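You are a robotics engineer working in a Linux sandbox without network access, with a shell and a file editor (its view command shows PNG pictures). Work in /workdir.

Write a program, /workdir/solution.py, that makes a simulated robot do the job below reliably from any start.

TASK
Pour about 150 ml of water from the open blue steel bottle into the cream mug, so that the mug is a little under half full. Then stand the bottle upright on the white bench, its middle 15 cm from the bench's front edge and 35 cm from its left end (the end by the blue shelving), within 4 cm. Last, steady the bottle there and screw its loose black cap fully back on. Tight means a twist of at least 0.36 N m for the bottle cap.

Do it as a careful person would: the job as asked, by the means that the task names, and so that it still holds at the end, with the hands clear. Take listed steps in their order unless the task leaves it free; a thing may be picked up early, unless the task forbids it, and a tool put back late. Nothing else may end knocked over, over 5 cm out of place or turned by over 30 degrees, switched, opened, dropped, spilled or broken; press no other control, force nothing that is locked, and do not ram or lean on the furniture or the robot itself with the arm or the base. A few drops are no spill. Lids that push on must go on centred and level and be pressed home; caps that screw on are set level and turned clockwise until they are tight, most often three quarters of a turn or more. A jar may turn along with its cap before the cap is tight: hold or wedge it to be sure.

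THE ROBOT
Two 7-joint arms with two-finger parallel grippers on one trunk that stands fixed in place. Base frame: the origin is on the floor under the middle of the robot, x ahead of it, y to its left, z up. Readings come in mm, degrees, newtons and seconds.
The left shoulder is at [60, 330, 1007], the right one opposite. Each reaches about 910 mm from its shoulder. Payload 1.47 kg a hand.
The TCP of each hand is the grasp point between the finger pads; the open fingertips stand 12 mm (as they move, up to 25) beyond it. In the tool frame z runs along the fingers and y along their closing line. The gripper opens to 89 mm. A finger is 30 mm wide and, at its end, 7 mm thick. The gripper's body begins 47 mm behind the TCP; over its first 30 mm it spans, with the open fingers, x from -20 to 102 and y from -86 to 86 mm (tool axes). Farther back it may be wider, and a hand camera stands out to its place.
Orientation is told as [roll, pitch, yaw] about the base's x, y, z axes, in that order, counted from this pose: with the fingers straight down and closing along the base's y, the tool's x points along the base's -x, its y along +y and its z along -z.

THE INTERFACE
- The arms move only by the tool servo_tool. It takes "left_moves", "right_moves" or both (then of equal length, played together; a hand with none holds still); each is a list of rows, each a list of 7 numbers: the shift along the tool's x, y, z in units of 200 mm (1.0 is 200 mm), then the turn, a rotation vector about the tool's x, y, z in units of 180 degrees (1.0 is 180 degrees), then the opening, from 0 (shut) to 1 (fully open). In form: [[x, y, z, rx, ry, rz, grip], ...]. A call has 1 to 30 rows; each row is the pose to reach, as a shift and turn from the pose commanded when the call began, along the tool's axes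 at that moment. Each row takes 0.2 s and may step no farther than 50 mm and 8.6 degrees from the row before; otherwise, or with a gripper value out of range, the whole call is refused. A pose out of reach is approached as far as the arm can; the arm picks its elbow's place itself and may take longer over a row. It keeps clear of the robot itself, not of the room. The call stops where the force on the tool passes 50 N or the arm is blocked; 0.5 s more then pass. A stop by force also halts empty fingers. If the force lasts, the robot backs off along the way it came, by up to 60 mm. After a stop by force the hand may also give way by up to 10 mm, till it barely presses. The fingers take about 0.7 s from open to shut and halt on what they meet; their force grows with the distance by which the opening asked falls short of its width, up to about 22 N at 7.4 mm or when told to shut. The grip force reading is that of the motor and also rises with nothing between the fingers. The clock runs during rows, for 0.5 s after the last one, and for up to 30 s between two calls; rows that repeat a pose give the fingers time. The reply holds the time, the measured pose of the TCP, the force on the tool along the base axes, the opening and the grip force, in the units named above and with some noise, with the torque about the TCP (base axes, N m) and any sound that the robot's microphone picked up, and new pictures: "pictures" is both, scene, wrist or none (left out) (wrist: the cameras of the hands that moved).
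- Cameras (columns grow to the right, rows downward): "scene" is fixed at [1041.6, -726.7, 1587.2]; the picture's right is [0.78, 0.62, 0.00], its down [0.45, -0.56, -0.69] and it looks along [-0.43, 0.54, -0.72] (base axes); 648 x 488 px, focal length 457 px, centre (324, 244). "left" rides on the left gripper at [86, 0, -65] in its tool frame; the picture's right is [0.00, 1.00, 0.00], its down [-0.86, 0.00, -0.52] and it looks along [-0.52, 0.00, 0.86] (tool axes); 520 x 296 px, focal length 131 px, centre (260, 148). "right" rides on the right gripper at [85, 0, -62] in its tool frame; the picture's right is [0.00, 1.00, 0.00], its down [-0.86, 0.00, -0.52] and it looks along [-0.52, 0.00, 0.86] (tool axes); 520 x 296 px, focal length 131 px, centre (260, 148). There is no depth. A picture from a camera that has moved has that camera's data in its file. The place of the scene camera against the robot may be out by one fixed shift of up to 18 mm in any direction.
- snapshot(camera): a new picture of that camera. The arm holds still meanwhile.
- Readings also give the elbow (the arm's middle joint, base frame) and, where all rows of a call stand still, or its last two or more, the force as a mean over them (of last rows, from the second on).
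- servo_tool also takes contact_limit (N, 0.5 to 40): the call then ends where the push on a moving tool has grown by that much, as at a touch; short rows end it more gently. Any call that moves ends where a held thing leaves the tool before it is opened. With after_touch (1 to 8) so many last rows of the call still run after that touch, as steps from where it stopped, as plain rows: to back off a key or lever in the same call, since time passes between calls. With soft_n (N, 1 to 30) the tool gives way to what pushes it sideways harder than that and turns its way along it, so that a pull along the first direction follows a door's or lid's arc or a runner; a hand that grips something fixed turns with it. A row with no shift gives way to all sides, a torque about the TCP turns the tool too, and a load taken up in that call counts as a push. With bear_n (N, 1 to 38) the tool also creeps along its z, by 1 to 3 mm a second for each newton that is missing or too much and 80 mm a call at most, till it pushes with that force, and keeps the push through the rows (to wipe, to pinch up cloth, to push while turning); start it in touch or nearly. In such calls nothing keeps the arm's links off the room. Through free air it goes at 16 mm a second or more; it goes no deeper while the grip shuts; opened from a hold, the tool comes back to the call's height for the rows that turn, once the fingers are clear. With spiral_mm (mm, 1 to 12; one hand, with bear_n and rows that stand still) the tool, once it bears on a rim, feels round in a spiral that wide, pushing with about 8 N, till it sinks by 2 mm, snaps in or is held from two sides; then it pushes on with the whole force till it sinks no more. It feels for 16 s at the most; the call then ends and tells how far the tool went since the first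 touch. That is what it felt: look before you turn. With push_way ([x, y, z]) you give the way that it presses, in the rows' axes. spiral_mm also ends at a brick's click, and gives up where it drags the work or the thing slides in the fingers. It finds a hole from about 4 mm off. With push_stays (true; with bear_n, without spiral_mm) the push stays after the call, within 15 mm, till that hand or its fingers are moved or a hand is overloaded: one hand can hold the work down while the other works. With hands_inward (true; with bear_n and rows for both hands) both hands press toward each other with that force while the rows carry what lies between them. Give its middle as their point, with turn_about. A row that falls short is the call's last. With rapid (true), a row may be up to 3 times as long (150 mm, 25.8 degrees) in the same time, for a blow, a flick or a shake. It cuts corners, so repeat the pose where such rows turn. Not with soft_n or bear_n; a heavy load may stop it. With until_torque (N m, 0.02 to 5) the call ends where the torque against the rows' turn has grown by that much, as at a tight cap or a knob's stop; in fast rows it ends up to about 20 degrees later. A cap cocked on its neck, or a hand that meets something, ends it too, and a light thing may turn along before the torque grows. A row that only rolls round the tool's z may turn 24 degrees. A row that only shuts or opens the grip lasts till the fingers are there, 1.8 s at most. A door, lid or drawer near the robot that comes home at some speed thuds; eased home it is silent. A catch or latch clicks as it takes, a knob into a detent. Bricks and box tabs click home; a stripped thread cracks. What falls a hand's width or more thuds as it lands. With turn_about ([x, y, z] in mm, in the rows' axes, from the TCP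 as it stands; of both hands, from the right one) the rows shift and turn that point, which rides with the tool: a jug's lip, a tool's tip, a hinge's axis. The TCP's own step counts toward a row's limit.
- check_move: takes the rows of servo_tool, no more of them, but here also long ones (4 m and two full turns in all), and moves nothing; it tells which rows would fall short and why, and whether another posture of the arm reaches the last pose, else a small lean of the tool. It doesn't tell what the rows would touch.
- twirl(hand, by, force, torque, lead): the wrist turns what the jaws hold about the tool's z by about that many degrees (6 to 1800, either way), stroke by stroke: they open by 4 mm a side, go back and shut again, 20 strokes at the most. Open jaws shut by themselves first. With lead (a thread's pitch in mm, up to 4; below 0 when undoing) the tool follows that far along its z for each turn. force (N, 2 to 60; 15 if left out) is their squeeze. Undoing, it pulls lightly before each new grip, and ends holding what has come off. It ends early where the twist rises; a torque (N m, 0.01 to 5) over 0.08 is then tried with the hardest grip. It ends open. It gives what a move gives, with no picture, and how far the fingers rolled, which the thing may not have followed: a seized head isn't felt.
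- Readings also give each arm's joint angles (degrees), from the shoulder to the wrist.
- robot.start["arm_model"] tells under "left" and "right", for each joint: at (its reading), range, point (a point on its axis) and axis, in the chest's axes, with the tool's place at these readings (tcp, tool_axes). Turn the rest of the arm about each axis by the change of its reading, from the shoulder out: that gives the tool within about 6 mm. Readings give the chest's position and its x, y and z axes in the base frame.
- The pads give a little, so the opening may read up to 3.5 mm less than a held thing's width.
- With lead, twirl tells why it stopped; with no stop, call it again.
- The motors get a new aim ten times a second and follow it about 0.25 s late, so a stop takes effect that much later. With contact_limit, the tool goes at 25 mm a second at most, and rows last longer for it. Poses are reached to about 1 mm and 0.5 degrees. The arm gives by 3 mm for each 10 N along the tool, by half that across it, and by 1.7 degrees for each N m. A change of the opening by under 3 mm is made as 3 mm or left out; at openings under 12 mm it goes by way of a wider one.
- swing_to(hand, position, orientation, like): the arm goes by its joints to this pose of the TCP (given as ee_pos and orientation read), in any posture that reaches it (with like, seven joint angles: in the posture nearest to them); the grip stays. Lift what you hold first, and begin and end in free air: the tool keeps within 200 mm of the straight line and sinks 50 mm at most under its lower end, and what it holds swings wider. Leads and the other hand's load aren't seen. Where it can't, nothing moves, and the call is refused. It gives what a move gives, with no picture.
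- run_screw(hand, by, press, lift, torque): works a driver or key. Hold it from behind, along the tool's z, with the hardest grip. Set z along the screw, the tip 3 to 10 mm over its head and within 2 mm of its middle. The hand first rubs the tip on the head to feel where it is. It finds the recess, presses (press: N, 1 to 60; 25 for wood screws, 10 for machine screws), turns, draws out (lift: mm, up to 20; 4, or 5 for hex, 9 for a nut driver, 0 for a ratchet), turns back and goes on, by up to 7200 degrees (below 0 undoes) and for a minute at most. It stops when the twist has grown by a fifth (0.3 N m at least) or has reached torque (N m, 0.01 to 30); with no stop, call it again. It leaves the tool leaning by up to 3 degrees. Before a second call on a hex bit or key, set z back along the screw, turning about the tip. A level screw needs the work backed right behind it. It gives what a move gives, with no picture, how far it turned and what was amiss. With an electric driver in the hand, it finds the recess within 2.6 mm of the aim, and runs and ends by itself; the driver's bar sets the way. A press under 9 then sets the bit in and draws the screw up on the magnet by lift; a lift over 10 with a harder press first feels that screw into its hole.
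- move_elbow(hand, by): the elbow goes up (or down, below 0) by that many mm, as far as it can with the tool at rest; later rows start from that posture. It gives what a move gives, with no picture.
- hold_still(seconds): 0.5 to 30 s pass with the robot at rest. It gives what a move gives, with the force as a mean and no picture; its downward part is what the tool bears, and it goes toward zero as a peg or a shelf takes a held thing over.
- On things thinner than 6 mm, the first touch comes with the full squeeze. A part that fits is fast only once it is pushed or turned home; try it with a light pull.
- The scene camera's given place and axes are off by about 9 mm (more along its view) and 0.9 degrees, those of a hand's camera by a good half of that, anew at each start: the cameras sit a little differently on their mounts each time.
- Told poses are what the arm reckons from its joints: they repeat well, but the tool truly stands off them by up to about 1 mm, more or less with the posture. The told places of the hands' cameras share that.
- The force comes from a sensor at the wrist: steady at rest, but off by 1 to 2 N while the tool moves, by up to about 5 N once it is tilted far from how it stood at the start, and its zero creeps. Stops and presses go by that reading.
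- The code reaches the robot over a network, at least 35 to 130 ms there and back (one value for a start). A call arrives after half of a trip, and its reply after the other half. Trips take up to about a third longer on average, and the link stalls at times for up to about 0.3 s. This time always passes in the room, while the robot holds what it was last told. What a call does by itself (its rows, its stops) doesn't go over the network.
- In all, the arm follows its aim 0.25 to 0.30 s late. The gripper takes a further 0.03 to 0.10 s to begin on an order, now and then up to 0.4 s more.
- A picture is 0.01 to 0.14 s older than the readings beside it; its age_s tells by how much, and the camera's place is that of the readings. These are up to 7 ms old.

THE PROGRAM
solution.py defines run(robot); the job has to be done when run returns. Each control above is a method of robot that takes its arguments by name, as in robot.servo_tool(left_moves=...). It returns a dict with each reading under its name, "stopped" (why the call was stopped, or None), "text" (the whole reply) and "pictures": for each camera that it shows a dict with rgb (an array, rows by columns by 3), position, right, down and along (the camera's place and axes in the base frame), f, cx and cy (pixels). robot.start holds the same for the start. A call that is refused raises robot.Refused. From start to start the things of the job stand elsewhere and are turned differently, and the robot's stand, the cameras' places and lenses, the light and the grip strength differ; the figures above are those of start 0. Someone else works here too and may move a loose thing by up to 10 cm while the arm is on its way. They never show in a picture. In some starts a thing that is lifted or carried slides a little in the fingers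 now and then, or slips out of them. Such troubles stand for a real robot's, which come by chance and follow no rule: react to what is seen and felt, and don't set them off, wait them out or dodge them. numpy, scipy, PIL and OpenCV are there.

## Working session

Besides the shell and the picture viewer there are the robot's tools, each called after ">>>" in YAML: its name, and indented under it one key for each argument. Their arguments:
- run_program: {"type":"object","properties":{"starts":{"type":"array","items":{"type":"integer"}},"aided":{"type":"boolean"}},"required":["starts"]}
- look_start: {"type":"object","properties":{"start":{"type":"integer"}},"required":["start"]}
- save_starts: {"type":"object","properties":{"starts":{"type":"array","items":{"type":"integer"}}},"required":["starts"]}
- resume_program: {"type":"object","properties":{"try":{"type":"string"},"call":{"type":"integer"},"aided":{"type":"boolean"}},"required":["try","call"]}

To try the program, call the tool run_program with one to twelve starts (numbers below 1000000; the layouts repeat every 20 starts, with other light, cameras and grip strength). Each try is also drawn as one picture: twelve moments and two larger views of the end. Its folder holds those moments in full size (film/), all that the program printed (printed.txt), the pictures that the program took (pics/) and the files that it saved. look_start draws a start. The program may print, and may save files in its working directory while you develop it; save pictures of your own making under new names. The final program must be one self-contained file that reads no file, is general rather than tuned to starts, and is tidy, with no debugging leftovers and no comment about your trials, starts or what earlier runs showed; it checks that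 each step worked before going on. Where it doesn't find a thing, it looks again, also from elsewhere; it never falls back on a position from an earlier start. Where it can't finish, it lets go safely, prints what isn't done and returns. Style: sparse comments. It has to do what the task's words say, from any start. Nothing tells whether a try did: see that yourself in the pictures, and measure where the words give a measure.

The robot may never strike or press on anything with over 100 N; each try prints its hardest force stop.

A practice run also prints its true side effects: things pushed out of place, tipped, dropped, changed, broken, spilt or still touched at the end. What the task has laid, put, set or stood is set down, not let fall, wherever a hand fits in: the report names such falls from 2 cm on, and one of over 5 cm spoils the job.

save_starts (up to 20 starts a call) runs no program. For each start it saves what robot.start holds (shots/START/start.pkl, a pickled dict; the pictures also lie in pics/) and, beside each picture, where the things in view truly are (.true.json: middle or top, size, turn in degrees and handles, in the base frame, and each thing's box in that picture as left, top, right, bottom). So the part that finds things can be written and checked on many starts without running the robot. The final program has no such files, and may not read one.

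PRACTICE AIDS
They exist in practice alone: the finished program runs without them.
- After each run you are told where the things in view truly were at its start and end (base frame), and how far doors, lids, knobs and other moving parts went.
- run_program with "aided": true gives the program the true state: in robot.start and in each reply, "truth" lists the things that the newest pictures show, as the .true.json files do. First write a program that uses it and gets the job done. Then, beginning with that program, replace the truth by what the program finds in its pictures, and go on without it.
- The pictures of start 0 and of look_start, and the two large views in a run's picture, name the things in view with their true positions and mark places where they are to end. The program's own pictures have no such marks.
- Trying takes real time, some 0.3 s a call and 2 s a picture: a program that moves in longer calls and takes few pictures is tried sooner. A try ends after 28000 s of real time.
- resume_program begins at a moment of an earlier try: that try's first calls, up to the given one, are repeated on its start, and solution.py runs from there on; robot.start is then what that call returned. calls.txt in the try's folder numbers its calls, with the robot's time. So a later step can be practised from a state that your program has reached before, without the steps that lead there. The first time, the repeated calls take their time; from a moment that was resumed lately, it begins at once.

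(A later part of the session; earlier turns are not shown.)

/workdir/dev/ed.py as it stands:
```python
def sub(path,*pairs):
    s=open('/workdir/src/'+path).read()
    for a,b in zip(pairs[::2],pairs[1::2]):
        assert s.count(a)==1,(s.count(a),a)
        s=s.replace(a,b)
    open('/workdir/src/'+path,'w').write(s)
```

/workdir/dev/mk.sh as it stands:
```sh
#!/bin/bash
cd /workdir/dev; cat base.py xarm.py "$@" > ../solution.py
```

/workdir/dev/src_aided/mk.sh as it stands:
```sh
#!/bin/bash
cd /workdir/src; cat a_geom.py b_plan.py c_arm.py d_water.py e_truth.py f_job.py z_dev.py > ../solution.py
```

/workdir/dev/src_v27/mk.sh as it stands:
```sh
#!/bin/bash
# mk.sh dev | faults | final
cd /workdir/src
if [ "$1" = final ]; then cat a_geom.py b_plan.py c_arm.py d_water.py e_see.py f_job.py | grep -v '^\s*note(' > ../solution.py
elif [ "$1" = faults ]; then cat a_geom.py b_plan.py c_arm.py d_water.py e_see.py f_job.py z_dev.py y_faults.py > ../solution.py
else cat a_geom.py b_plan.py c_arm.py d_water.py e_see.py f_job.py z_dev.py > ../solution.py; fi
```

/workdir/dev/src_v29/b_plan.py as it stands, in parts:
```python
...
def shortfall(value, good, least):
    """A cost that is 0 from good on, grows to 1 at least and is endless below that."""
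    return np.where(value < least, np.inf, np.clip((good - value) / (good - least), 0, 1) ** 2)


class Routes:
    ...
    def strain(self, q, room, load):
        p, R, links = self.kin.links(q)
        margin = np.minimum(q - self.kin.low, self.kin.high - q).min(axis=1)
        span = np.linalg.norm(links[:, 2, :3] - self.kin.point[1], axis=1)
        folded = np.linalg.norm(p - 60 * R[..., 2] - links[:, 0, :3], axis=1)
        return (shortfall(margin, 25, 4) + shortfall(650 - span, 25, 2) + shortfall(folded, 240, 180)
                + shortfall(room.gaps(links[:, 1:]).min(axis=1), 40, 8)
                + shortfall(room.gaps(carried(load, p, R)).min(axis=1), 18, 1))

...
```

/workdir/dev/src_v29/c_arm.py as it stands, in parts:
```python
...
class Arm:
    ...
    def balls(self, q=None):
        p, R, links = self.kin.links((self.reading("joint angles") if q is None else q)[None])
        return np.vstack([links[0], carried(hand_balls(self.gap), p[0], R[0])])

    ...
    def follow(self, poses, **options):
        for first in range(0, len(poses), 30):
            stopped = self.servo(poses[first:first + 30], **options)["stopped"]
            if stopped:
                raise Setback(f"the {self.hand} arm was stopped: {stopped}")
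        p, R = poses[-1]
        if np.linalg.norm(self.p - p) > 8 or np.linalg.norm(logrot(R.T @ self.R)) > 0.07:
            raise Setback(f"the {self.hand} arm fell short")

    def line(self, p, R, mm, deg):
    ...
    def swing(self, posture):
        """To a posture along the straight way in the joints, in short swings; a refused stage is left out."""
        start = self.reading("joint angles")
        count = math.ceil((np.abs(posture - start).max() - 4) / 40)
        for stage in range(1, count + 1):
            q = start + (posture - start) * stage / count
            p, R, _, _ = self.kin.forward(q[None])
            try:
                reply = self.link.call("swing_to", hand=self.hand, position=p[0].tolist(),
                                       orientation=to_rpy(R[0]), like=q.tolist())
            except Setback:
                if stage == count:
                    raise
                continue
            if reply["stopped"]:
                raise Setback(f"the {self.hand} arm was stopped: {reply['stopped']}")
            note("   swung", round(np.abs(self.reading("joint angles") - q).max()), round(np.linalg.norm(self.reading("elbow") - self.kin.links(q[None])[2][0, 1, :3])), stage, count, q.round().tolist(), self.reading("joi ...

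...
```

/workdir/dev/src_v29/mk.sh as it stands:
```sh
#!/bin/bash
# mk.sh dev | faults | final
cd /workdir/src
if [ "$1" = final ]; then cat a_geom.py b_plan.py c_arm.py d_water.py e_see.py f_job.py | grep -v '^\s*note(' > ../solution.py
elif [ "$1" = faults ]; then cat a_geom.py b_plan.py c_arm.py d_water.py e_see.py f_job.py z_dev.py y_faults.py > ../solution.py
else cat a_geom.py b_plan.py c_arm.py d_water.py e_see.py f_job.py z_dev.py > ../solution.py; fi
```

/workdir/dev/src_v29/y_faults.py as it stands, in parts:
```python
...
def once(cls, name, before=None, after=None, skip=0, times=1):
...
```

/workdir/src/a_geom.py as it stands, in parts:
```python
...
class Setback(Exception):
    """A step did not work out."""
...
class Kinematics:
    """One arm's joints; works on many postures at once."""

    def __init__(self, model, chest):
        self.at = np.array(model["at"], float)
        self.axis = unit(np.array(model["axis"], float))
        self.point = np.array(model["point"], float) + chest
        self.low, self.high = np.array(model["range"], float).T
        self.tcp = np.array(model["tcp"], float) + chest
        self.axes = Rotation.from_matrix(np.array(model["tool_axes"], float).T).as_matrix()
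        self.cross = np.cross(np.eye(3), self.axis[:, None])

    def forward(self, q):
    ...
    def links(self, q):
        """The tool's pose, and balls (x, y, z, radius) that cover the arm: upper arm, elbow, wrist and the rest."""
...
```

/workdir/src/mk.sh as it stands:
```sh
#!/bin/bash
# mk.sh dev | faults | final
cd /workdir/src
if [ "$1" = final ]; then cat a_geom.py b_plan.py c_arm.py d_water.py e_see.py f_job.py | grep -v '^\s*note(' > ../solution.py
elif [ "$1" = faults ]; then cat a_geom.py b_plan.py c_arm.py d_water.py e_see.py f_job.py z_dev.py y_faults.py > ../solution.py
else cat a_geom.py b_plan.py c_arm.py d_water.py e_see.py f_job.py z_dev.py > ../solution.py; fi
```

```bash
cd /workdir/src; sed -n 261,500p e_see.py
```

```text
    def __init__(self, name, views, model, doubt, reaches):
        self.x, doubt = np.zeros(len(doubt)), np.array(doubt, float)
        for reach in reaches:
            rows = []
            for view in views:
                points, normals, length, slopes = model(self.x, view)
                offset, clarity, mm, visible = edges(view, name, points, normals, reach)
                rows.append(np.c_[offset, clarity, mm, length, slopes][visible])
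                whole = length.sum()
            rows = np.vstack(rows)
            (offset, clarity, mm, length), slopes = rows[:, :4].T, rows[:, 4:]
            step = np.zeros_like(self.x)
            for blur in np.linspace(reach / 2, 0, 6):
                miss = (offset - slopes @ step) / (0.6 * mm + 0.3 + blur)
                weight = clarity * np.minimum(length / mm / 6, 1) / (1 + miss ** 2) ** 2 / (0.5 * mm + 0.3) ** 2
                information = slopes.T * weight @ slopes + np.diag(doubt ** -2)
                step = np.linalg.solve(information, slopes.T * weight @ offset - self.x / doubt ** 2)
            self.x = self.x + step
        self.doubt = np.sqrt(np.diag(np.linalg.inv(information)))
        self.seen = length.sum() / whole
        self.support = float(length @ (clarity * (np.abs(miss) < 2)) / (length.sum() + 1e-6))


def fit_thing(shape, views, foot, frame, doubt, reaches, pivot=0.0):
    """The thing's foot and frame; doubt holds how far it may be shifted along, and turned about, the frame's axes."""
    def pose(x):
        axes = frame @ rotvec(np.radians([*x[3:], 0]))
        return foot + frame @ x[:3] + pivot * (frame - axes)[:, 2], axes

    def model(x, view):
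        origin, axes = pose(x)
        points, normals, length = shape.outline((view.eye - origin) @ axes, 14)
        slopes = np.c_[normals, np.radians(np.cross(points - pivot * UP, normals)[:, :2])]
        keep = length > 0.02
        return points[keep] @ axes.T + origin, normals[keep] @ axes.T, length[keep], slopes[keep]

    fit = Fit(shape.name, views, model, doubt, reaches)
    fit.foot, fit.frame = pose(fit.x)
    return fit


SHAPES = {shape.name: shape for shape in (
    Shape("bottle", ((0, 36.5), (155, 37.5), (190.5, 19.6), (BOTTLE_H, 19.6)), 0.27, 0.45),
    Shape("mug", ((0, MUG_R), (MUG_H, MUG_R)), 0.3, 0.1),
    Shape("cap", ((0, 22.2), (CAP_H, 22.2)), 0.42, 0.75))}


def find_bench(views):
    """The bench's front left corner and heading, from where its white top ends."""
    cell, cells = 10.0, 300
    plane = at_height(np.insert((np.mgrid[:cells, :cells].T - cells / 2) * cell, 2, 0, axis=2), BENCH_Z)
    total, weight = np.zeros((2, cells, cells), np.float32)
    for view in views:
        pixels, depth = view.project(plane)
        share = view.shows(pixels, depth) * (400 / np.linalg.norm(plane - view.eye, axis=2)) ** 3
        total += share * (view.sample(view.likeness["bench"], pixels) - 0.5)
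        weight += share
    white = total / (weight + 0.05)

    def whiteness(bench, u, v):
        return View.sample(white, bench.point(u[:, None], v[None])[..., :2] / cell + cells / 2)

    def rise(profile):
        steps = np.convolve(profile, np.repeat((1.0, -1.0), 6), "valid")
        return steps.max(), steps.argmax() + 5.5

    out, along = np.arange(100.0, 1000.0, cell), np.arange(-1200.0, 1200.0, cell)
    fronts = [(*rise(whiteness(Bench(np.zeros(3), yaw), out, along).sum(axis=1)), yaw) for yaw in range(-90, 91)]
    _, front, yaw = max(fronts)
    front, square = out[0] + cell * front, Bench(np.zeros(3), float(yaw))
    _, end = rise(whiteness(square, front + np.arange(20.0, 300.0, cell), along).sum(axis=0))
    corner = square.point(front, along[0] + cell * end)

    def placed(x):
        return Bench(corner + x[0] * square.u + x[1] * square.v, yaw + x[2])

    def model(x, view):
        bench = placed(x)
        u, v = np.r_[np.zeros(90), np.arange(20.0, 470.0, 10.0)], np.r_[np.arange(20.0, 920.0, 10.0), np.zeros(45)]
        normals = -np.where((u == 0)[:, None], bench.u, bench.v)
        turned = np.radians(np.cross(bench.point(u, v) - bench.corner, normals)[:, 2])
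        return bench.point(u, v), normals, np.full(len(u), 10.0), np.c_[normals @ square.u, normals @ square.v, turned]

    fit = Fit("bench", views, model, (30, 30, 3), (25, 12, 8))
    return placed(fit.x), fit


def find_thing(shape, views, bench, near=None):
    """The best place for a thing on the bench's front strip, or near its last place, where less evidence will do."""
    def expected(feet):
        return 0.0 if near is None else ramp(np.linalg.norm(feet - near, axis=-1), 20, 10)

    if near is None:
        feet = bench.point(*np.meshgrid(np.arange(10.0, 390.0, 10.0), np.arange(10.0, 1250.0, 10.0))).reshape(-1, 3)
    else:
        feet = near + np.insert(np.mgrid[-140:141:7, -140:141:7].T.reshape(-1, 2), 2, 0, axis=1)
        feet = feet[(np.min(bench.coords(feet), axis=0) > 0) | (expected(feet) > 0)]
    scores = shape.match(views, feet) + 0.15 * expected(feet)
    fit = fit_thing(shape, views, feet[scores.argmax()], np.eye(3), (15, 15, 0.5, 0.05, 0.05), (12, 6, 4))
    fit.score = float(shape.match(views, fit.foot[None], margin=5.0)[0])
    evidence, lenience = min(fit.score / shape.least_score, fit.support / shape.least_support), expected(fit.foot)
    fit.found = evidence > 1 - 0.5 * lenience and fit.seen > 0.5 - 0.4 * lenience
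    return fit


def held_bottle(view):
    """The bottle's foot in the tool frame and its lean in degrees, from the dark ring on its neck and its outline."""
    p, R = view.tool
    frame, heights = R @ Hold.FRAME, np.arange(70.0, 200.0, 0.5)

    def warmth(radius, z):
        points = radius * heading(np.linspace(-45, 45, 9)) + (z - heights)[:, None, None] * UP
        return view.sample(view.warm, view.project(points @ frame.T + p)[0]).mean(axis=1)

    scores = warmth(23, 194) - np.maximum(warmth(19.6, 200.5), warmth(23.5, 185.5))
    height = heights[scores.argmax()]
    fit = fit_thing(SHAPES["bottle"], [view], p - height * frame[:, 2], frame, (3, 0.7, 2, 0.7, 1.5), (4, 3, 2, 1.5), height)
    grip = (fit.foot + height * fit.frame[:, 2] - p) @ R
    fit.found = scores.max() > 0.15 and fit.support > 0.3
    fit.score, fit.grip_foot, fit.lean = scores.max(), grip * (1, 0, 1) - height * X, np.hypot(*fit.x[3:])
    return fit


def held_cap(view, foot, doubt):
    """The cap's lower middle in the tool frame, near where it was thought to be."""
    p, R = view.tool
    fit = fit_thing(SHAPES["cap"], [view], p + R @ foot, R @ np.diag([1, -1, -1]), (*doubt, 0.3, 1), (6, 3, 2))
    note("   held cap", (fit.foot - p) @ R, round(100 * fit.support))
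    return (fit.foot - p) @ R if fit.support > 0.5 else foot


def upside_down(view, foot):
    """Whether the cap's dark inner wall shows where its top should."""
    around = heading(bearing(foot - view.eye) + np.linspace(-40, 40, 9))
    wall, floor, side = (np.median(view.sample(view.light, view.project(foot + radius * around + z * UP)[0]))
                         for radius, z in ((20, 8), (13, 3), (-22, 9)))
    note("   inside", wall, floor, side)
    return wall < -2.3 and wall < max(floor, side) - 0.9


def find_neck(view, foot):
    """The middle of the bottle's mouth, in a picture from close above."""
    fit = fit_thing(SHAPES["bottle"], [view], foot, np.eye(3), (5, 5, 0.3, 0.4, 0.4), (6, 4, 3, 2, 1.5), 92)
    note("   neck", fit.x, round(100 * fit.support), round(100 * fit.seen))
    if fit.support < 0.3:
        raise Setback("the bottle's neck is not in sight")
    return fit.foot + BOTTLE_H * fit.frame[:, 2]


def water_in_mug(view, foot):
    """The volume under the line where the mug's far wall turns from cream to grey, or None if no line shows."""
    z = np.arange(5.0, MUG_H + 15, 0.25)
    wall = foot + MUG_INNER_R * heading(bearing(foot - view.eye) + np.linspace(-35, 35, 29)) + z[:, None, None] * UP
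    pixels, depth = view.project(wall)
    shown = minimum_filter1d(view.shows(pixels, depth), 25, axis=0)

    def step(layer, low, high):
        rise = gaussian_filter1d(view.sample(layer, pixels), 5, axis=0, order=1) * shown
        rise[(z < low) | (z > high)] = 0
        return z[rise.argmax(axis=0)], rise.max(axis=0)

    (line, line_rise), (rim, rim_rise) = step(view.warm, 14, MUG_H - 12), step(view.light, MUG_H - 8, MUG_H + 8)
    eye = view.eye[2] - BENCH_Z
    levels = (eye - (eye - line) * (eye - MUG_H) / (eye - rim))[np.minimum(line_rise, rim_rise) > 0.003]
    note("   water", len(levels), np.percentile(levels, (0, 25, 50, 75, 100)) if len(levels) else None, np.median(line_rise) * 100, np.median(rim_rise) * 100)
    if len(levels) < 6 or np.ptp(np.percentile(levels, (25, 75))) > 2:
        return None
    return (np.median(levels) - MUG_FLOOR) * np.pi * MUG_INNER_R ** 2 / 1000


class Sight:
    """Where the bench is and where the things stand on it, kept up from the cameras."""

    def __init__(self, link, arms):
        self.link, self.arms = link, dict(zip(HANDS, arms))
        self.cameras = {"left": Camera(0.84), "right": Camera(0.84), "scene": Camera(1.0)}
        self.bench, self.places = None, {}

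    def look(self, camera):
        picture = self.link.call("snapshot", camera=camera)["pictures"][camera]
        balls, arm = np.vstack([arm.balls() for arm in self.arms.values()]), self.arms.get(camera)
        return View(picture, self.cameras[camera], balls, arm and (arm.p, arm.R))

    def find(self, name, views, near=None):
        for other, place in self.places.items():
            if other != name:
                views = [view.behind(SHAPES[other].balls(place)) for view in views]
        fit = find_thing(SHAPES[name], views, self.bench, near)
        note("   find", name, len(views), fit.foot, round(100 * fit.score), round(100 * fit.support), round(100 * fit.seen), fit.found)
        return fit

    def take_in(self, views, names):
        """Find the bench and the things afresh; returns the names of what is missing."""
        for hand in HANDS:
            camera = self.cameras[hand]
            own = [view for view in views if view.camera is camera]
            if not camera.calibrated and len(own) > 2:
                camera.calibrate(own)
        if not all(self.cameras[hand].calibrated for hand in HANDS):
            return ["bench"]
        bench, fit = find_bench(views)
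        note("bench", bench.corner, bench.yaw, round(100 * fit.support), fit.doubt)
        if fit.support < 0.6 or fit.doubt[:2].max() > 4:
            return ["bench"]
        self.bench, self.places = bench, {}
        for name in names:
            fit = self.find(name, views)
            if fit.found:
                self.places[name] = at_height(fit.foot, BENCH_Z)
        return [name for name in names if name not in self.places]

    def follow(self, name, view, within):
        """Bring a thing's place up to date; it must be in sight and not have moved far."""
        fit = self.find(name, [view], self.places[name])
        if not fit.found:
            raise Setback(f"the {name} is not in sight")
        shift, self.places[name] = apart(fit.foot, self.places[name]), at_height(fit.foot, BENCH_Z)
        if shift > within:
            self.cameras["scene"].calibrated = False
            raise Moved(f"the {name} has moved")

    def watch(self):
        """Check on the mug and the cap with the fixed camera, whose first sight of them calibrates it."""
        view = self.look("scene")
        fits = {name: self.find(name, [view], self.places[name]) for name in ("mug", "cap") if name in self.places}
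        shifts = {name: at_height(fit.foot - self.places[name], 0) for name, fit in fits.items()
                  if fit.found and fit.score > 0.5 and fit.seen > 0.6}
        if not view.camera.calibrated:
            if shifts and np.ptp(list(shifts.values()), axis=0).max() < 25:
                view.camera.mount[:3] -= np.mean(list(shifts.values()), axis=0) @ view.axes
                view.camera.calibrated = True
            return
        for name, shift in shifts.items():
            if np.linalg.norm(shift) > 20:
                self.places[name] = self.places[name] + shift
                raise Moved(f"the {name} has moved")
```

```bash
cd /workdir/src; PYTHONPATH=/workdir/dev python3 - <<'E'
from ed import sub
sub('a_geom.py', '''    """One arm's joints; works on many postures at once."""

    def __init__(self, model, chest):
''', '''    """One arm's joints; works on many postures at once. Balked are the wrist places that the robot would not go to."""

    def __init__(self, model, chest):
        self.balked = []
''')
sub('b_plan.py', '''        return (shortfall(margin, 25, 4) + shortfall(650 - span, 25, 2) + shortfall(folded, 240, 180)
''', '''        balked = sum(np.linalg.norm(links[:, 2, :3] - place, axis=1) < 60 for place in self.kin.balked)
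        return (shortfall(margin, 25, 4) + shortfall(650 - span, 25, 2) + shortfall(folded, 240, 180) + balked
''')
sub('c_arm.py', '''            raise Setback(f"the {self.hand} arm fell short")
''', '''            self.kin.balked.append(self.balls()[2, :3])
            raise Setback(f"the {self.hand} arm fell short")
''', '''                if stage == count:
                    raise
''', '''                if stage == count:
                    self.kin.balked.append(self.balls(q)[2, :3])
                    raise
''')
E
./mk.sh dev; cd ../dev; OMP_NUM_THREADS=1 python3 fuzz.py none 13 15; cat fuzz_more.py
```

```text
ok  none 13 [] ml 147 t 250 gap (8, 'bottle', 227) (27, 'left', 12, 22, 236) cpu 9  [1.7, 1.0] [(0.6, 12, 170.0, 340.0, 140)]
ok  none 14 [] ml 147 t 244 gap (8, 'bottle', 220) (25, 'left', 13, 22, 229) cpu 9  [0.6, 1.3] [(0.9, 12, 240.0, 340.0, -100)]
if os.environ.get('WHY'):
    import traceback
    _seen=set()
    def _init(self,*a):
        Exception.__init__(self,*a); st=traceback.extract_stack()[:-1]
        k=(a[0]+str(F.t>200),' > '.join(f.name for f in st if f.filename=='<string>' and f.name not in('run','work','best','follow'))+str([sys._getframe(j).f_locals.get('name') for j in range(1,4)]))
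        if k not in _seen and 'home' not in k[1]:
            _seen.add(k); print('   ',round(F.t),*k,{n:np.round(F.bench.coords(p)) for n,p in F.P.items()},F.bench.corner[:2],file=sys.stderr)
    Setback.__init__=_init
```

>>> run_program:
  starts: [6013,6002,6008,6017,6000,6003,6007,6010,6012,6014,6015,6018]

```text
start 6013: the program ran to its end; ended at 363 s after 251 calls; force stops 0; side effects: none; picture: runs/030_start6013/film.png
truly, at the start (base frame, mm): steel water bottle middle [633.0, -191.0, 866.0], turned -10.0 degrees; mug middle [509.0, -178.0, 807.0], turned -4.0 degrees; white bench front top [585.0, -70.0, 760.0], turned -90.0 degrees; bottle cap middle [520.0, 50.0, 769.0], turned -90.0 degrees
truly, at the end (base frame, mm): steel water bottle middle [601.0, 153.0, 866.0], turned -18.0 degrees; mug middle [509.0, -178.0, 807.0], turned -4.0 degrees; white bench front top [585.0, -70.0, 760.0], turned -90.0 degrees; bottle cap middle [601.0, 153.0, 968.0], turned 41.0 degrees; boot tongue middle [814.0, -333.0, 868.0], turned to -0.0 degrees (shut 0.0, open 75.0); pen middle [760.0, -110.0, 765.0], turned -10.0 degrees
truly, parts that move: detector switch slides from 0 (shut) to 16 (open) mm: 0 at the start, 0 to 0 on the way, 0 at the end; boot tongue turns from 0 (shut) to 75 (open) degrees: -0 at the start, -0 to -0 on the way, -0 at the end; count key slides from 0 (shut) to 6 (open) mm: -0 at the start, -0 to -0 on the way, -0 at the end; zero key slides from 0 (shut) to 6 (open) mm: -0 at the start, -0 to -0 on the way, -0 at the end
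Done: about 150 ml poured.

start 6002: the program ran to its end; ended at 556 s after 409 calls; force stops 0; side effects: none; picture: runs/030_start6002/film.png
truly, at the start (base frame, mm): steel water bottle middle [632.0, 78.0, 866.0], turned -147.0 degrees; mug middle [555.0, -202.0, 807.0], turned -30.0 degrees; white bench front top [585.0, -20.0, 760.0], turned -90.0 degrees; bottle cap middle [520.0, 100.0, 769.0], turned -90.0 degrees
truly, at the end (base frame, mm): steel water bottle middle [605.0, 207.0, 866.0], turned -121.0 degrees; mug middle [555.0, -202.0, 807.0], turned -30.0 degrees; white bench front top [585.0, -20.0, 760.0], turned -90.0 degrees; boot tongue middle [814.0, -283.0, 868.0], turned to -0.0 degrees (shut 0.0, open 75.0); boot upper middle [819.0, -281.0, 827.0], turned -86.0 degrees; bottle cap middle [605.0, 207.0, 967.0], turned 25.0 degrees; pen middle [760.0, -60.0, 765.0], turned -10.0 degrees
truly, parts that move: detector switch slides from 0 (shut) to 16 (open) mm: 0 at the start, 0 to 0 on the way, 0 at the end; boot tongue turns from 0 (shut) to 75 (open) degrees: -0 at the start, -0 to -0 on the way, -0 at the end; count key slides from 0 (shut) to 6 (open) mm: -0 at the start, -0 to -0 on the way, -0 at the end; zero key slides from 0 (shut) to 6 (open) mm: -0 at the start, -0 to -0 on the way, -0 at the end
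Setback: the bottle slid in the fingers.
Setback: the bottle slid in the fingers.
Done: about 149 ml poured.

start 6008: the program ran to its end; ended at 348 s after 254 calls; force stops 0; side effects: none; picture: runs/030_start6008/film.png
truly, at the start (base frame, mm): steel water bottle middle [519.0, 1.0, 866.0], turned -174.0 degrees; mug middle [513.0, -269.0, 807.0], turned -154.0 degrees; white bench front top [585.0, -20.0, 760.0], turned -90.0 degrees; bottle cap middle [520.0, 100.0, 769.0], turned -90.0 degrees
truly, at the end (base frame, mm): steel water bottle middle [602.0, 199.0, 866.0], turned -139.0 degrees; mug middle [513.0, -269.0, 807.0], turned -154.0 degrees; white bench front top [585.0, -20.0, 760.0], turned -90.0 degrees; boot tongue middle [814.0, -283.0, 868.0], turned to -0.0 degrees (shut 0.0, open 75.0); boot upper middle [819.0, -281.0, 827.0], turned -86.0 degrees; bottle cap middle [602.0, 199.0, 968.0], turned 19.0 degrees; pen middle [760.0, -60.0, 765.0], turned -10.0 degrees; count key middle [810.0, -485.0, 816.0], slid to -0.0 (shut 0.0, open 6.0)
truly, parts that move: detector switch slides from 0 (shut) to 16 (open) mm: 0 at the start, 0 to 0 on the way, 0 at the end; boot tongue turns from 0 (shut) to 75 (open) degrees: -0 at the start, -0 to -0 on the way, -0 at the end; count key slides from 0 (shut) to 6 (open) mm: -0 at the start, -0 to -0 on the way, -0 at the end; zero key slides from 0 (shut) to 6 (open) mm: -0 at the start, -0 to -0 on the way, -0 at the end
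Done: about 147 ml poured.

start 6017: the program ran to its end; ended at 341 s after 247 calls; force stops 0; side effects: none; picture: runs/030_start6017/film.png
truly, at the start (base frame, mm): steel water bottle middle [662.0, 136.0, 866.0], turned -87.0 degrees; mug middle [575.0, -120.0, 807.0], turned 28.0 degrees; white bench front top [585.0, -20.0, 760.0], turned -90.0 degrees; bottle cap middle [520.0, 100.0, 769.0], turned -90.0 degrees
truly, at the end (base frame, mm): steel water bottle middle [601.0, 201.0, 866.0], turned -61.0 degrees; mug middle [575.0, -120.0, 807.0], turned 28.0 degrees; white bench front top [585.0, -20.0, 760.0], turned -90.0 degrees; boot tongue middle [814.0, -283.0, 868.0], turned to -0.0 degrees (shut 0.0, open 75.0); bottle cap middle [601.0, 201.0, 968.0], turned 26.0 degrees; pen middle [760.0, -60.0, 765.0], turned -10.0 degrees; boot upper middle [819.0, -281.0, 827.0], turned -86.0 degrees; detector switch middle [818.0, 50.0, 796.0], slid to 0.0 (shut 0.0, open 16.0); sticker backing card middle [765.0, 60.0, 761.0], turned -90.0 degrees
truly, parts that move: detector switch slides from 0 (shut) to 16 (open) mm: 0 at the start, 0 to 0 on the way, 0 at the end; boot tongue turns from 0 (shut) to 75 (open) degrees: -0 at the start, -0 to -0 on the way, -0 at the end; count key slides from 0 (shut) to 6 (open) mm: -0 at the start, -0 to -0 on the way, -0 at the end; zero key slides from 0 (shut) to 6 (open) mm: -0 at the start, -0 to -0 on the way, -0 at the end
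Done: about 146 ml poured.

start 6000: the program ran to its end; ended at 340 s after 243 calls; force stops 0; side effects: none; picture: runs/030_start6000/film.png
truly, at the start (base frame, mm): steel water bottle middle [591.0, -17.0, 866.0], turned 102.0 degrees; mug middle [576.0, -208.0, 807.0], turned -16.0 degrees; white bench front top [635.0, -20.0, 760.0], turned -90.0 degrees
truly, at the end (base frame, mm): steel water bottle middle [650.0, 198.0, 866.0], turned 146.0 degrees; mug middle [576.0, -208.0, 807.0], turned -16.0 degrees; white bench front top [635.0, -20.0, 760.0], turned -90.0 degrees; boot tongue middle [864.0, -283.0, 868.0], turned to -0.0 degrees (shut 0.0, open 75.0); boot upper middle [869.0, -281.0, 827.0], turned -86.0 degrees; pen middle [810.0, -60.0, 765.0], turned -10.0 degrees; bottle cap middle [650.0, 198.0, 967.0], turned 28.0 degrees
truly, parts that move: boot tongue turns from 0 (shut) to 75 (open) degrees: -0 at the start, -0 to -0 on the way, -0 at the end; detector switch slides from 0 (shut) to 16 (open) mm: 0 at the start, 0 to 0 on the way, 0 at the end; count key slides from 0 (shut) to 6 (open) mm: -0 at the start, -0 to -0 on the way, -0 at the end; zero key slides from 0 (shut) to 6 (open) mm: -0 at the start, -0 to -0 on the way, -0 at the end
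Done: about 150 ml poured.

start 6003: the program ran to its end; ended at 325 s after 246 calls; force stops 0; side effects: none; picture: runs/030_start6003/film.png
truly, at the start (base frame, mm): steel water bottle middle [645.0, -23.0, 866.0], turned -150.0 degrees; mug middle [660.0, -174.0, 807.0], turned -39.0 degrees; white bench front top [635.0, -20.0, 760.0], turned -90.0 degrees; bottle cap middle [570.0, 100.0, 769.0], turned -90.0 degrees
truly, at the end (base frame, mm): steel water bottle middle [653.0, 199.0, 866.0], turned -93.0 degrees; mug middle [660.0, -174.0, 807.0], turned -39.0 degrees; white bench front top [635.0, -20.0, 760.0], turned -90.0 degrees; boot tongue middle [864.0, -283.0, 868.0], turned to -0.0 degrees (shut 0.0, open 75.0); boot upper middle [869.0, -281.0, 827.0], turned -86.0 degrees; pen middle [810.0, -60.0, 765.0], turned -10.0 degrees; bottle cap middle [653.0, 199.0, 968.0], turned 11.0 degrees
truly, parts that move: boot tongue turns from 0 (shut) to 75 (open) degrees: -0 at the start, -0 to -0 on the way, -0 at the end; detector switch slides from 0 (shut) to 16 (open) mm: 0 at the start, 0 to 0 on the way, 0 at the end; count key slides from 0 (shut) to 6 (open) mm: -0 at the start, -0 to -0 on the way, -0 at the end; zero key slides from 0 (shut) to 6 (open) mm: -0 at the start, -0 to -0 on the way, -0 at the end
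Done: about 148 ml poured.

start 6007: the program ran to its end; ended at 335 s after 240 calls; force stops 0; side effects: none; picture: runs/030_start6007/film.png
truly, at the start (base frame, mm): steel water bottle middle [592.0, -77.0, 866.0], turned -163.0 degrees; mug middle [756.0, 98.0, 807.0], turned 71.0 degrees; white bench front top [685.0, 30.0, 760.0], turned -90.0 degrees
truly, at the end (base frame, mm): steel water bottle middle [700.0, 252.0, 866.0], turned -153.0 degrees; mug middle [756.0, 98.0, 807.0], turned 71.0 degrees; white bench front top [685.0, 30.0, 760.0], turned -90.0 degrees; bottle cap middle [700.0, 252.0, 968.0], turned 15.0 degrees; nail brush middle [855.0, 250.0, 777.0], turned -66.0 degrees; sponge middle [858.0, 390.0, 776.0]; sticker backing card middle [865.0, 110.0, 761.0], turned -90.0 degrees; detector switch middle [918.0, 100.0, 796.0], slid to 0.0 (shut 0.0, open 16.0)
truly, parts that move: boot tongue turns from 0 (shut) to 75 (open) degrees: -0 at the start, -0 to -0 on the way, -0 at the end; detector switch slides from 0 (shut) to 16 (open) mm: 0 at the start, 0 to 0 on the way, 0 at the end
Done: about 145 ml poured.

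start 6010: the program ran to its end; ended at 338 s after 248 calls; force stops 0; side effects: none; picture: runs/030_start6010/film.png
truly, at the start (base frame, mm): steel water bottle middle [638.0, -61.0, 866.0], turned -3.0 degrees; mug middle [644.0, -201.0, 807.0], turned 168.0 degrees; white bench front top [635.0, 30.0, 760.0], turned -90.0 degrees
truly, at the end (base frame, mm): steel water bottle middle [648.0, 250.0, 866.0], turned 30.0 degrees; mug middle [644.0, -201.0, 807.0], turned 168.0 degrees; white bench front top [635.0, 30.0, 760.0], turned -90.0 degrees; boot tongue middle [864.0, -233.0, 868.0], turned to -0.0 degrees (shut 0.0, open 75.0); boot upper middle [869.0, -231.0, 827.0], turned -86.0 degrees; bottle cap middle [648.0, 250.0, 968.0], turned -28.0 degrees; count key middle [860.0, -435.0, 816.0], slid to -0.0 (shut 0.0, open 6.0); zero key middle [860.0, -467.0, 816.0], slid to -0.0 (shut 0.0, open 6.0); pen middle [810.0, -10.0, 765.0], turned -10.0 degrees
truly, parts that move: boot tongue turns from 0 (shut) to 75 (open) degrees: -0 at the start, -0 to -0 on the way, -0 at the end; detector switch slides from 0 (shut) to 16 (open) mm: 0 at the start, 0 to 0 on the way, 0 at the end; count key slides from 0 (shut) to 6 (open) mm: -0 at the start, -0 to -0 on the way, -0 at the end; zero key slides from 0 (shut) to 6 (open) mm: -0 at the start, -0 to -0 on the way, -0 at the end
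Done: about 147 ml poured.

start 6012: the program ran to its end; ended at 362 s after 252 calls; force stops 0; side effects: none; picture: runs/030_start6012/film.png
truly, at the start (base frame, mm): steel water bottle middle [662.0, 56.0, 866.0], turned -137.0 degrees; mug middle [556.0, -268.0, 807.0], turned 56.0 degrees; white bench front top [635.0, -20.0, 760.0], turned -90.0 degrees; bottle cap middle [570.0, 100.0, 769.0], turned -90.0 degrees
truly, at the end (base frame, mm): steel water bottle middle [648.0, 199.0, 866.0], turned -122.0 degrees; mug middle [556.0, -268.0, 807.0], turned 56.0 degrees; white bench front top [635.0, -20.0, 760.0], turned -90.0 degrees; boot tongue middle [864.0, -283.0, 868.0], turned to -0.0 degrees (shut 0.0, open 75.0); bottle cap middle [648.0, 199.0, 968.0], turned -25.0 degrees; boot upper middle [869.0, -281.0, 827.0], turned -86.0 degrees
truly, parts that move: detector switch slides from 0 (shut) to 16 (open) mm: 0 at the start, 0 to 0 on the way, 0 at the end; boot tongue turns from 0 (shut) to 75 (open) degrees: -0 at the start, -0 to -0 on the way, -0 at the end; count key slides from 0 (shut) to 6 (open) mm: -0 at the start, -0 to -0 on the way, -0 at the end; zero key slides from 0 (shut) to 6 (open) mm: -0 at the start, -0 to -0 on the way, -0 at the end
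Done: about 152 ml poured.

start 6014: the program ran to its end; ended at 326 s after 248 calls; force stops 0; side effects: none; picture: runs/030_start6014/film.png
truly, at the start (base frame, mm): steel water bottle middle [575.0, 231.0, 866.0], turned -155.0 degrees; mug middle [613.0, -12.0, 807.0], turned 31.0 degrees
truly, at the end (base frame, mm): steel water bottle middle [651.0, 203.0, 866.0], turned 176.0 degrees; mug middle [613.0, -12.0, 807.0], turned 31.0 degrees; white bench front top [635.0, -20.0, 760.0], turned -90.0 degrees; bottle cap middle [651.0, 203.0, 968.0], turned -17.0 degrees; pen middle [810.0, -60.0, 765.0], turned -10.0 degrees; sticker backing card middle [815.0, 60.0, 761.0], turned -90.0 degrees; detector switch middle [868.0, 50.0, 796.0], slid to 0.0 (shut 0.0, open 16.0); boot tongue middle [864.0, -283.0, 868.0], turned to -0.0 degrees (shut 0.0, open 75.0)
truly, parts that move: detector switch slides from 0 (shut) to 16 (open) mm: 0 at the start, 0 to 0 on the way, 0 at the end; boot tongue turns from 0 (shut) to 75 (open) degrees: -0 at the start, -0 to -0 on the way, -0 at the end
Done: about 148 ml poured.

start 6015: the program ran to its end; ended at 359 s after 247 calls; force stops 0; side effects: none; picture: runs/030_start6015/film.png
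truly, at the start (base frame, mm): steel water bottle middle [488.0, -119.0, 866.0], turned 58.0 degrees; mug middle [654.0, -278.0, 807.0], turned 87.0 degrees; white bench front top [585.0, -20.0, 760.0], turned -90.0 degrees; bottle cap middle [520.0, 100.0, 769.0], turned -90.0 degrees
truly, at the end (base frame, mm): steel water bottle middle [607.0, 202.0, 866.0], turned 119.0 degrees; mug middle [654.0, -278.0, 807.0], turned 87.0 degrees; white bench front top [585.0, -20.0, 760.0], turned -90.0 degrees; boot tongue middle [814.0, -283.0, 868.0], turned to -0.0 degrees (shut 0.0, open 75.0); boot upper middle [819.0, -281.0, 827.0], turned -86.0 degrees; count key middle [810.0, -485.0, 816.0], slid to -0.0 (shut 0.0, open 6.0); zero key middle [810.0, -517.0, 816.0], slid to -0.0 (shut 0.0, open 6.0); bottle cap middle [607.0, 202.0, 968.0], turned -21.0 degrees; pen middle [760.0, -60.0, 765.0], turned -10.0 degrees
truly, parts that move: detector switch slides from 0 (shut) to 16 (open) mm: 0 at the start, 0 to 0 on the way, 0 at the end; boot tongue turns from 0 (shut) to 75 (open) degrees: -0 at the start, -0 to -0 on the way, -0 at the end; count key slides from 0 (shut) to 6 (open) mm: -0 at the start, -0 to -0 on the way, -0 at the end; zero key slides from 0 (shut) to 6 (open) mm: -0 at the start, -0 to -0 on the way, -0 at the end
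Done: about 147 ml poured.

start 6018: the program ran to its end; ended at 342 s after 245 calls; force stops 0; side effects: none; picture: runs/030_start6018/film.png
truly, at the start (base frame, mm): steel water bottle middle [608.0, -182.0, 866.0], turned -126.0 degrees; mug middle [707.0, -307.0, 807.0], turned -2.0 degrees; white bench front top [685.0, -70.0, 760.0], turned -90.0 degrees
truly, at the end (base frame, mm): steel water bottle middle [700.0, 149.0, 866.0], turned -98.0 degrees; mug middle [707.0, -307.0, 807.0], turned -2.0 degrees; white bench front top [685.0, -70.0, 760.0], turned -90.0 degrees; boot tongue middle [914.0, -333.0, 868.0], turned to -0.0 degrees (shut 0.0, open 75.0); boot upper middle [918.0, -331.0, 827.0], turned -86.0 degrees; count key middle [910.0, -535.0, 816.0], slid to -0.0 (shut 0.0, open 6.0); pen middle [860.0, -110.0, 765.0], turned -10.0 degrees; zero key middle [910.0, -567.0, 816.0], slid to -0.0 (shut 0.0, open 6.0)
truly, parts that move: boot tongue turns from 0 (shut) to 75 (open) degrees: -0 at the start, -0 to -0 on the way, -0 at the end; detector switch slides from 0 (shut) to 16 (open) mm: 0 at the start, 0 to 0 on the way, 0 at the end; count key slides from 0 (shut) to 6 (open) mm: -0 at the start, -0 to -0 on the way, -0 at the end; zero key slides from 0 (shut) to 6 (open) mm: -0 at the start, -0 to -0 on the way, -0 at the end
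Done: about 149 ml poured.
```

```bash
cd /workdir/dev; python3 m2.py 030; cd ../runs; for d in 030_*; do echo $d $(grep '^steady' $d/notes.txt | cut -c1-60) '|' $(grep '^pressed\|^twirl' $d/notes.txt | cut -c1-90 | tr '\n' ' '); done; grep -v "swung\|find\|water" 030_start6002/notes.txt | cut -c1-200
```

```text
030_start6000 [44.48 35.95  0.26] [['149.63', '336.79', '3.78']]
030_start6002 [44.96 35.69  0.33] [['149.22', '336.15', '3.9']]
030_start6003 [44.79 35.98  0.23] [['148.18', '338.3', '3.51']]
030_start6007 None [['145.26', '335.61', '4.07']]
030_start6008 [45.18 35.7   0.21] [['147.41', '337.42', '3.4']]
030_start6010 [45.88 35.64  0.38] [['147.36', '339.47', '3.9']]
030_start6012 [46.18 35.37  0.3 ] [['152.35', '333.41', '3.96']]
030_start6013 [45.31 36.17  0.16] [['150.17', '335.67', '4.19']]
030_start6014 [46.45 36.22  0.21] [['148.42', '332.06', '3.71']]
030_start6015 [43.69 36.03  0.3 ] [['146.91', '343.6', '3.24']]
030_start6017 [44.   36.22  0.35] [['146.01', '344.53', '3.57']]
030_start6018 [45.32 36.1   0.28] [['149.26', '338.36', '4.13']]
030_start6000 steady 1.47 11.82 240.0 970.0 [ 16.91 34.41 61.13 127. | pressed {} [ 0.4 -0.19 11.83] [-0.4 0.6 4.8] None 288.2 twirl 2.2 the twist at the wrist rose to the torque asked for 267.0 67.6 None 314.5
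030_start6002 steady 0.93 14.52 240.0 1100.0 [ 22.62 0.4 53.5 127 | pressed {} [-0.46 0.38 11.65] [-2.2 0.1 5.8] None 503.7 twirl 2.4 the twist at the wrist rose to the torque asked for 267.0 67.1 None 530.4
030_start6003 steady 1.56 11.82 240.0 970.0 [ 16.92 34.81 61.08 127. | pressed {} [ 0.89 -0.4 10.67] [-1.7 -0.6 7.5] None 273.9 twirl 2.7 the twist at the wrist rose to the torque asked for 268.0 67.2 None 300.0
030_start6007 steady 1.39 12.25 240.0 970.0 [ 59.69 28.84 9.76 110. | pressed {} [ 0.09 0.13 11.11] [-1.7 -0.1 6.9] None 292.9 twirl 2.1 the twist at the wrist rose to the torque asked for 263.0 67.5 None 319.0
030_start6008 steady 1.4 14.21 240.0 1100.0 [ 23.66 -1.9 52.25 129. | pressed {} [ 1.17 -0.55 11.2 ] [-1. -0.1 5.6] None 295.2 twirl 2.9 the twist at the wrist rose to the torque asked for 258.0 67.7 None 321.5
030_start6010 steady 0.87 14.47 240.0 970.0 [ 30.03 32.54 47.91 120. | pressed {} [ 0.59 0.69 -0.1 ] [-1.2 0.3 5.6] None 279.4 pressed {'spiral_mm': 5} [-1.69 -0.08 11.3 ] [-0.1 1.3 0.4] stopped in row 3 (left hand) twirl 1.6 the twist at the wrist rose to the torque asked for 266.0 67.6 None 311.8
030_start6012 steady 1.39 11.92 240.0 1100.0 [ -1.53 16.5 79. 124 | pressed {} [-0.2 0.59 11.56] [-4.2 0.1 7.5] None 307.6 twirl 2.0 the twist at the wrist rose to the torque asked for 254.0 67.2 None 334.7
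030_start6013 steady 0.59 11.68 170.0 1100.0 [ 19.3 0.35 48. 127 | pressed {} [ 0.87 0.19 10.82] [-1. 0.5 5.6] None 310.2 twirl 2.6 the twist at the wrist rose to the torque asked for 247.0 67.7 None 336.9
030_start6014 steady 0.92 11.94 240.0 970.0 [ 64.49 19.77 8.4 124. | pressed {} [1.000e-02 8.000e-02 1.202e+01] [0.3 0.2 4.1] None 276.7 twirl 2.2 the twist at the wrist rose to the torque asked for 253.0 67.2 None 302.1
030_start6015 steady 0.55 14.09 240.0 1100.0 [ 21.66 -0.3 54.08 128 | pressed {} [-0.12 0.07 12.05] [-0.2 -0.2 4.7] None 303.7 twirl 2.2 the twist at the wrist rose to the torque asked for 262.0 67.7 None 329.9
030_start6017 steady 0.61 14.5 240.0 1100.0 [ 28.48 -1.55 47.79 129. | pressed {} [-0.2 -0.07 11.28] [-1. 0. 5.6] None 288.8 twirl 2.6 the twist at the wrist rose to the torque asked for 256.0 67.6 None 315.2
030_start6018 steady 0.64 6.8 240.0 970.0 [ 22.21 28.41 48.92 125.37 | pressed {} [ 0.02 -0.1 11.81] [-0.9 0.3 5.6] None 286.8 twirl 2.2 the twist at the wrist rose to the torque asked for 257.0 67.2 None 313.6
tour left 5
tour right 5
fingers [ 0.1  -0.61 -0.42] 54 [ 3.9   1.93  4.56 -0.1  -0.32 -0.41]
fingers [ 0.42  0.07 -0.71] 47 [-1.7   3.02 -2.69  0.42 -0.59  0.28]
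bench [450.74 552.1  760.  ] -0.14 99 [0.24 0.22 0.02]
   costs [('left', 0.47), ('right', 1.21)]
take left 0.47 36.25 [ 38.63  20.99  20.79 103.38 -93.72  97.67 123.16]
weight 2.46 [-2.38, 4.7, 4.7] -0.12
   held [-131.61   -0.      1.13] 0.81 59 70 True 75.3
SETBACK the bottle slid in the fingers 92.4
to stand 0.05 29.07 [598.46   6.2  926.61]
down [599.89   7.34 760.69] 99.6
tour left 5
tour right 5
bench [450.9  552.17 760.  ] -0.13 99 [0.24 0.22 0.03]
   costs [('left', 0.43), ('right', 1.51)]
take left 0.43 14.12 [  17.1     7.78   44.64  121.82 -103.09   81.85  127.63]
weight 2.29 [-2.7, 4.71, 4.71] -0.05
   held [-129.05   -0.      2.77] 1.48 54 77 True 73.3
SETBACK the bottle slid in the fingers 198.1
to stand 0.05 14.08 [596.93   6.15 924.05]
down [599.79   6.17 767.35] 203.8
tour left 5
tour right 5
bench [450.74 552.02 760.  ] -0.13 100 [0.26 0.21 0.03]
   costs [('left', 0.48), ('right', 1.51)]
take left 0.48 14.12 [  17.6     8.14   44.08  121.44 -103.28   81.88  127.54]
weight 4.86 [4.59, 4.87, 4.7] -0.14
   held [-117.45    0.      1.31] 0.74 58 77 True 72.9
to mug 0.23 1.0 13.88 [505.74 -59.07 912.45]
   held [-117.33   -0.      1.42] 0.91 57 74 True 72.9
   held [-116.68    0.      1.66] 0.33 58 72 True 72.9
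   held [-116.65    0.      1.2 ] 0.24 56 69 True 72.9
   held [-123.08    0.     -0.98] 2.28 59 63 True 72.9
   held [-122.74    0.     -1.07] 2.32 61 66 True 72.9
   gauged 123.63 [122.15 121.6 ] 74.67
   held [-123.34    0.     -1.19] 2.14 59 65 True 72.9
   held [-123.26   -0.     -1.26] 2.1 60 60 True 72.9
   held [-123.49   -0.     -0.94] 2.07 62 64 True 72.9
   gauged 147.04 [149.47 149.22] 83.19
poured 149.22 fill 336.15 rate 3.9 402.0
   held [-129.95    0.     -2.74] 3.27 61 75 True 72.9
to stand 0.08 46.63 [601.84 203.68 924.95]
   held [-130.28   -0.     -3.08] 3.32 62 73 True 72.9
   held [-129.9     0.     -5.14] 1.92 62 59 True 72.9
down [600.15 200.78 762.2 ] 412.9
   costs [('left', 1.27)]
cap left 1.27 [ 61.28 -20.56 -27.87 112.9   -9.48  85.51  55.69] 90.0
   held cap [-0.3   0.03 26.4 ] 57
   inside -1.4976475 -1.6146247 -1.4414502
steady 0.93 14.52 240.0 1100.0 [  22.62    0.4    53.5   127.67 -108.6    68.15  131.44] -140.0 [-4.28 -1.04  5.04  0.26 -1.47 -0.39  1.15]
   held cap [-0.34 -0.07 29.63] 86
   neck [-0.07 -0.52 -0.08 -0.02  0.16] 58 100
pressed {} [-0.46  0.38 11.65] [-2.2  0.1  5.8] None 503.7
twirl 2.4 the twist at the wrist rose to the torque asked for 267.0 67.1 None 530.4
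   costs [('right', 0.29)]
```

```bash
cd /workdir/src; cp -r /workdir/src /workdir/dev/src_v30; ./mk.sh final; cd ..; wc solution.py; python3 -m py_compile solution.py && echo compiled; python3 -m pyflakes solution.py 2>&1 | head -3; cat > dev/lint.py <<'E'
import ast,re,collections
src=open('/workdir/solution.py').read(); t=ast.parse(src)
for f in ast.walk(t):
    if isinstance(f,(ast.FunctionDef,)):
        st={n.id for n in ast.walk(f) if isinstance(n,ast.Name) and isinstance(n.ctx,ast.Store)}|{a.arg for a in f.args.args}
        ld={n.id for n in ast.walk(f) if isinstance(n,ast.Name) and isinstance(n.ctx,ast.Load)}
        u=st-ld-{'_','self','cls'}
        if u: print('unused local',f.name,f.lineno,u)
loads=collections.Counter([n.id for n in ast.walk(t) if isinstance(n,ast.Name) and isinstance(n.ctx,ast.Load)]+[n.attr for n in ast.walk(t) if isinstance(n,ast.Attribute) and isinstance(n.ctx,ast.Load)])
for n in ast.walk(t):
    if isinstance(n,(ast.FunctionDef,ast.ClassDef)) and not loads[n.name] and not n.name.startswith('__'): print('unused def',n.name)
    if isinstance(n,ast.Attribute) and isinstance(n.ctx,ast.Store) and not loads[n.attr]: print('unused attr',n.attr,n.lineno)
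    if isinstance(n,ast.Name) and isinstance(n.ctx,ast.Store) and not loads[n.id] and n.id!='_': print('unused name',n.id,n.lineno)
    if isinstance(n,(ast.Import,ast.ImportFrom)):
        for a in n.names:
            if not loads[a.asname or a.name]: print('unused import',a.name)
for i,l in enumerate(src.split('\n'),1):
    if len(l)>120: print('long',i,len(l),l.strip()[:70])
print('notes:',len(re.findall(r'\bnote\(',src)),'open:',len(re.findall(r'\bopen\(',src)))
E
python3 dev/lint.py; grep -n "#" solution.py | cut -c1-150
```

```text
 1749  9511 81041 solution.py
compiled
python3.13: No module named pyflakes
unused local model 920 {'view'}
unused local seat_cap 1638 {'reply'}
unused local tighten_cap 1655 {'top'}
unused name top 1657
long 662 122 return (points + shift) @ axes.T + place, normals @ axes.T, np.linalg.
long 806 121 (inner, depth), (outer, _) = view.project(points - margin * normals), 
long 807 122 share = length / (length.sum(axis=1, keepdims=True) + 1) * view.shows(
long 833 128 visible = view.shows(line[:, 3], depth) & view.shows(line[:, -4], dept
long 960 125 fit = fit_thing(SHAPES["bottle"], [view], p - height * frame[:, 2], fr
long 1369 121 feet = self.sight.bench.point(*np.meshgrid(np.arange(60, SPOT[0] + 1, 
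notes: 0 open: 0
18:SPOT = (150.0, 350.0)           # from the bench's front edge and from its left end
19:TWIST = 0.58                    # N m at the wrist; well over what counts as tight
27:CAP_ROOM = 116.0                # a hand gets down to the cap only so far from the bottle
47:# ---------------------------------------------------------------- geometry
224:# ---------------------------------------------------------------- planning
371:# ---------------------------------------------------------------- the arms
503:# ---------------------------------------------------------------- the water
512:    FLOW = 4.0                   # ml/s for each mm of head over the lip
586:# ---------------------------------------------------------------- pictures
763:# ---------------------------------------------------------------- finding things
1076:# ---------------------------------------------------------------- the ways of the job
1080:CAP_GRIP_Z, CAP_OPENING = 26.5, 0.75            # the TCP over the cap's lower edge; the fingers round the cap
1235:# ---------------------------------------------------------------- pouring
1321:# ---------------------------------------------------------------- the job
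1375:    # ---- empty hands
1420:    # ---- the bottle
1549:    # ---- the cap
1697:    # ---- the whole
```

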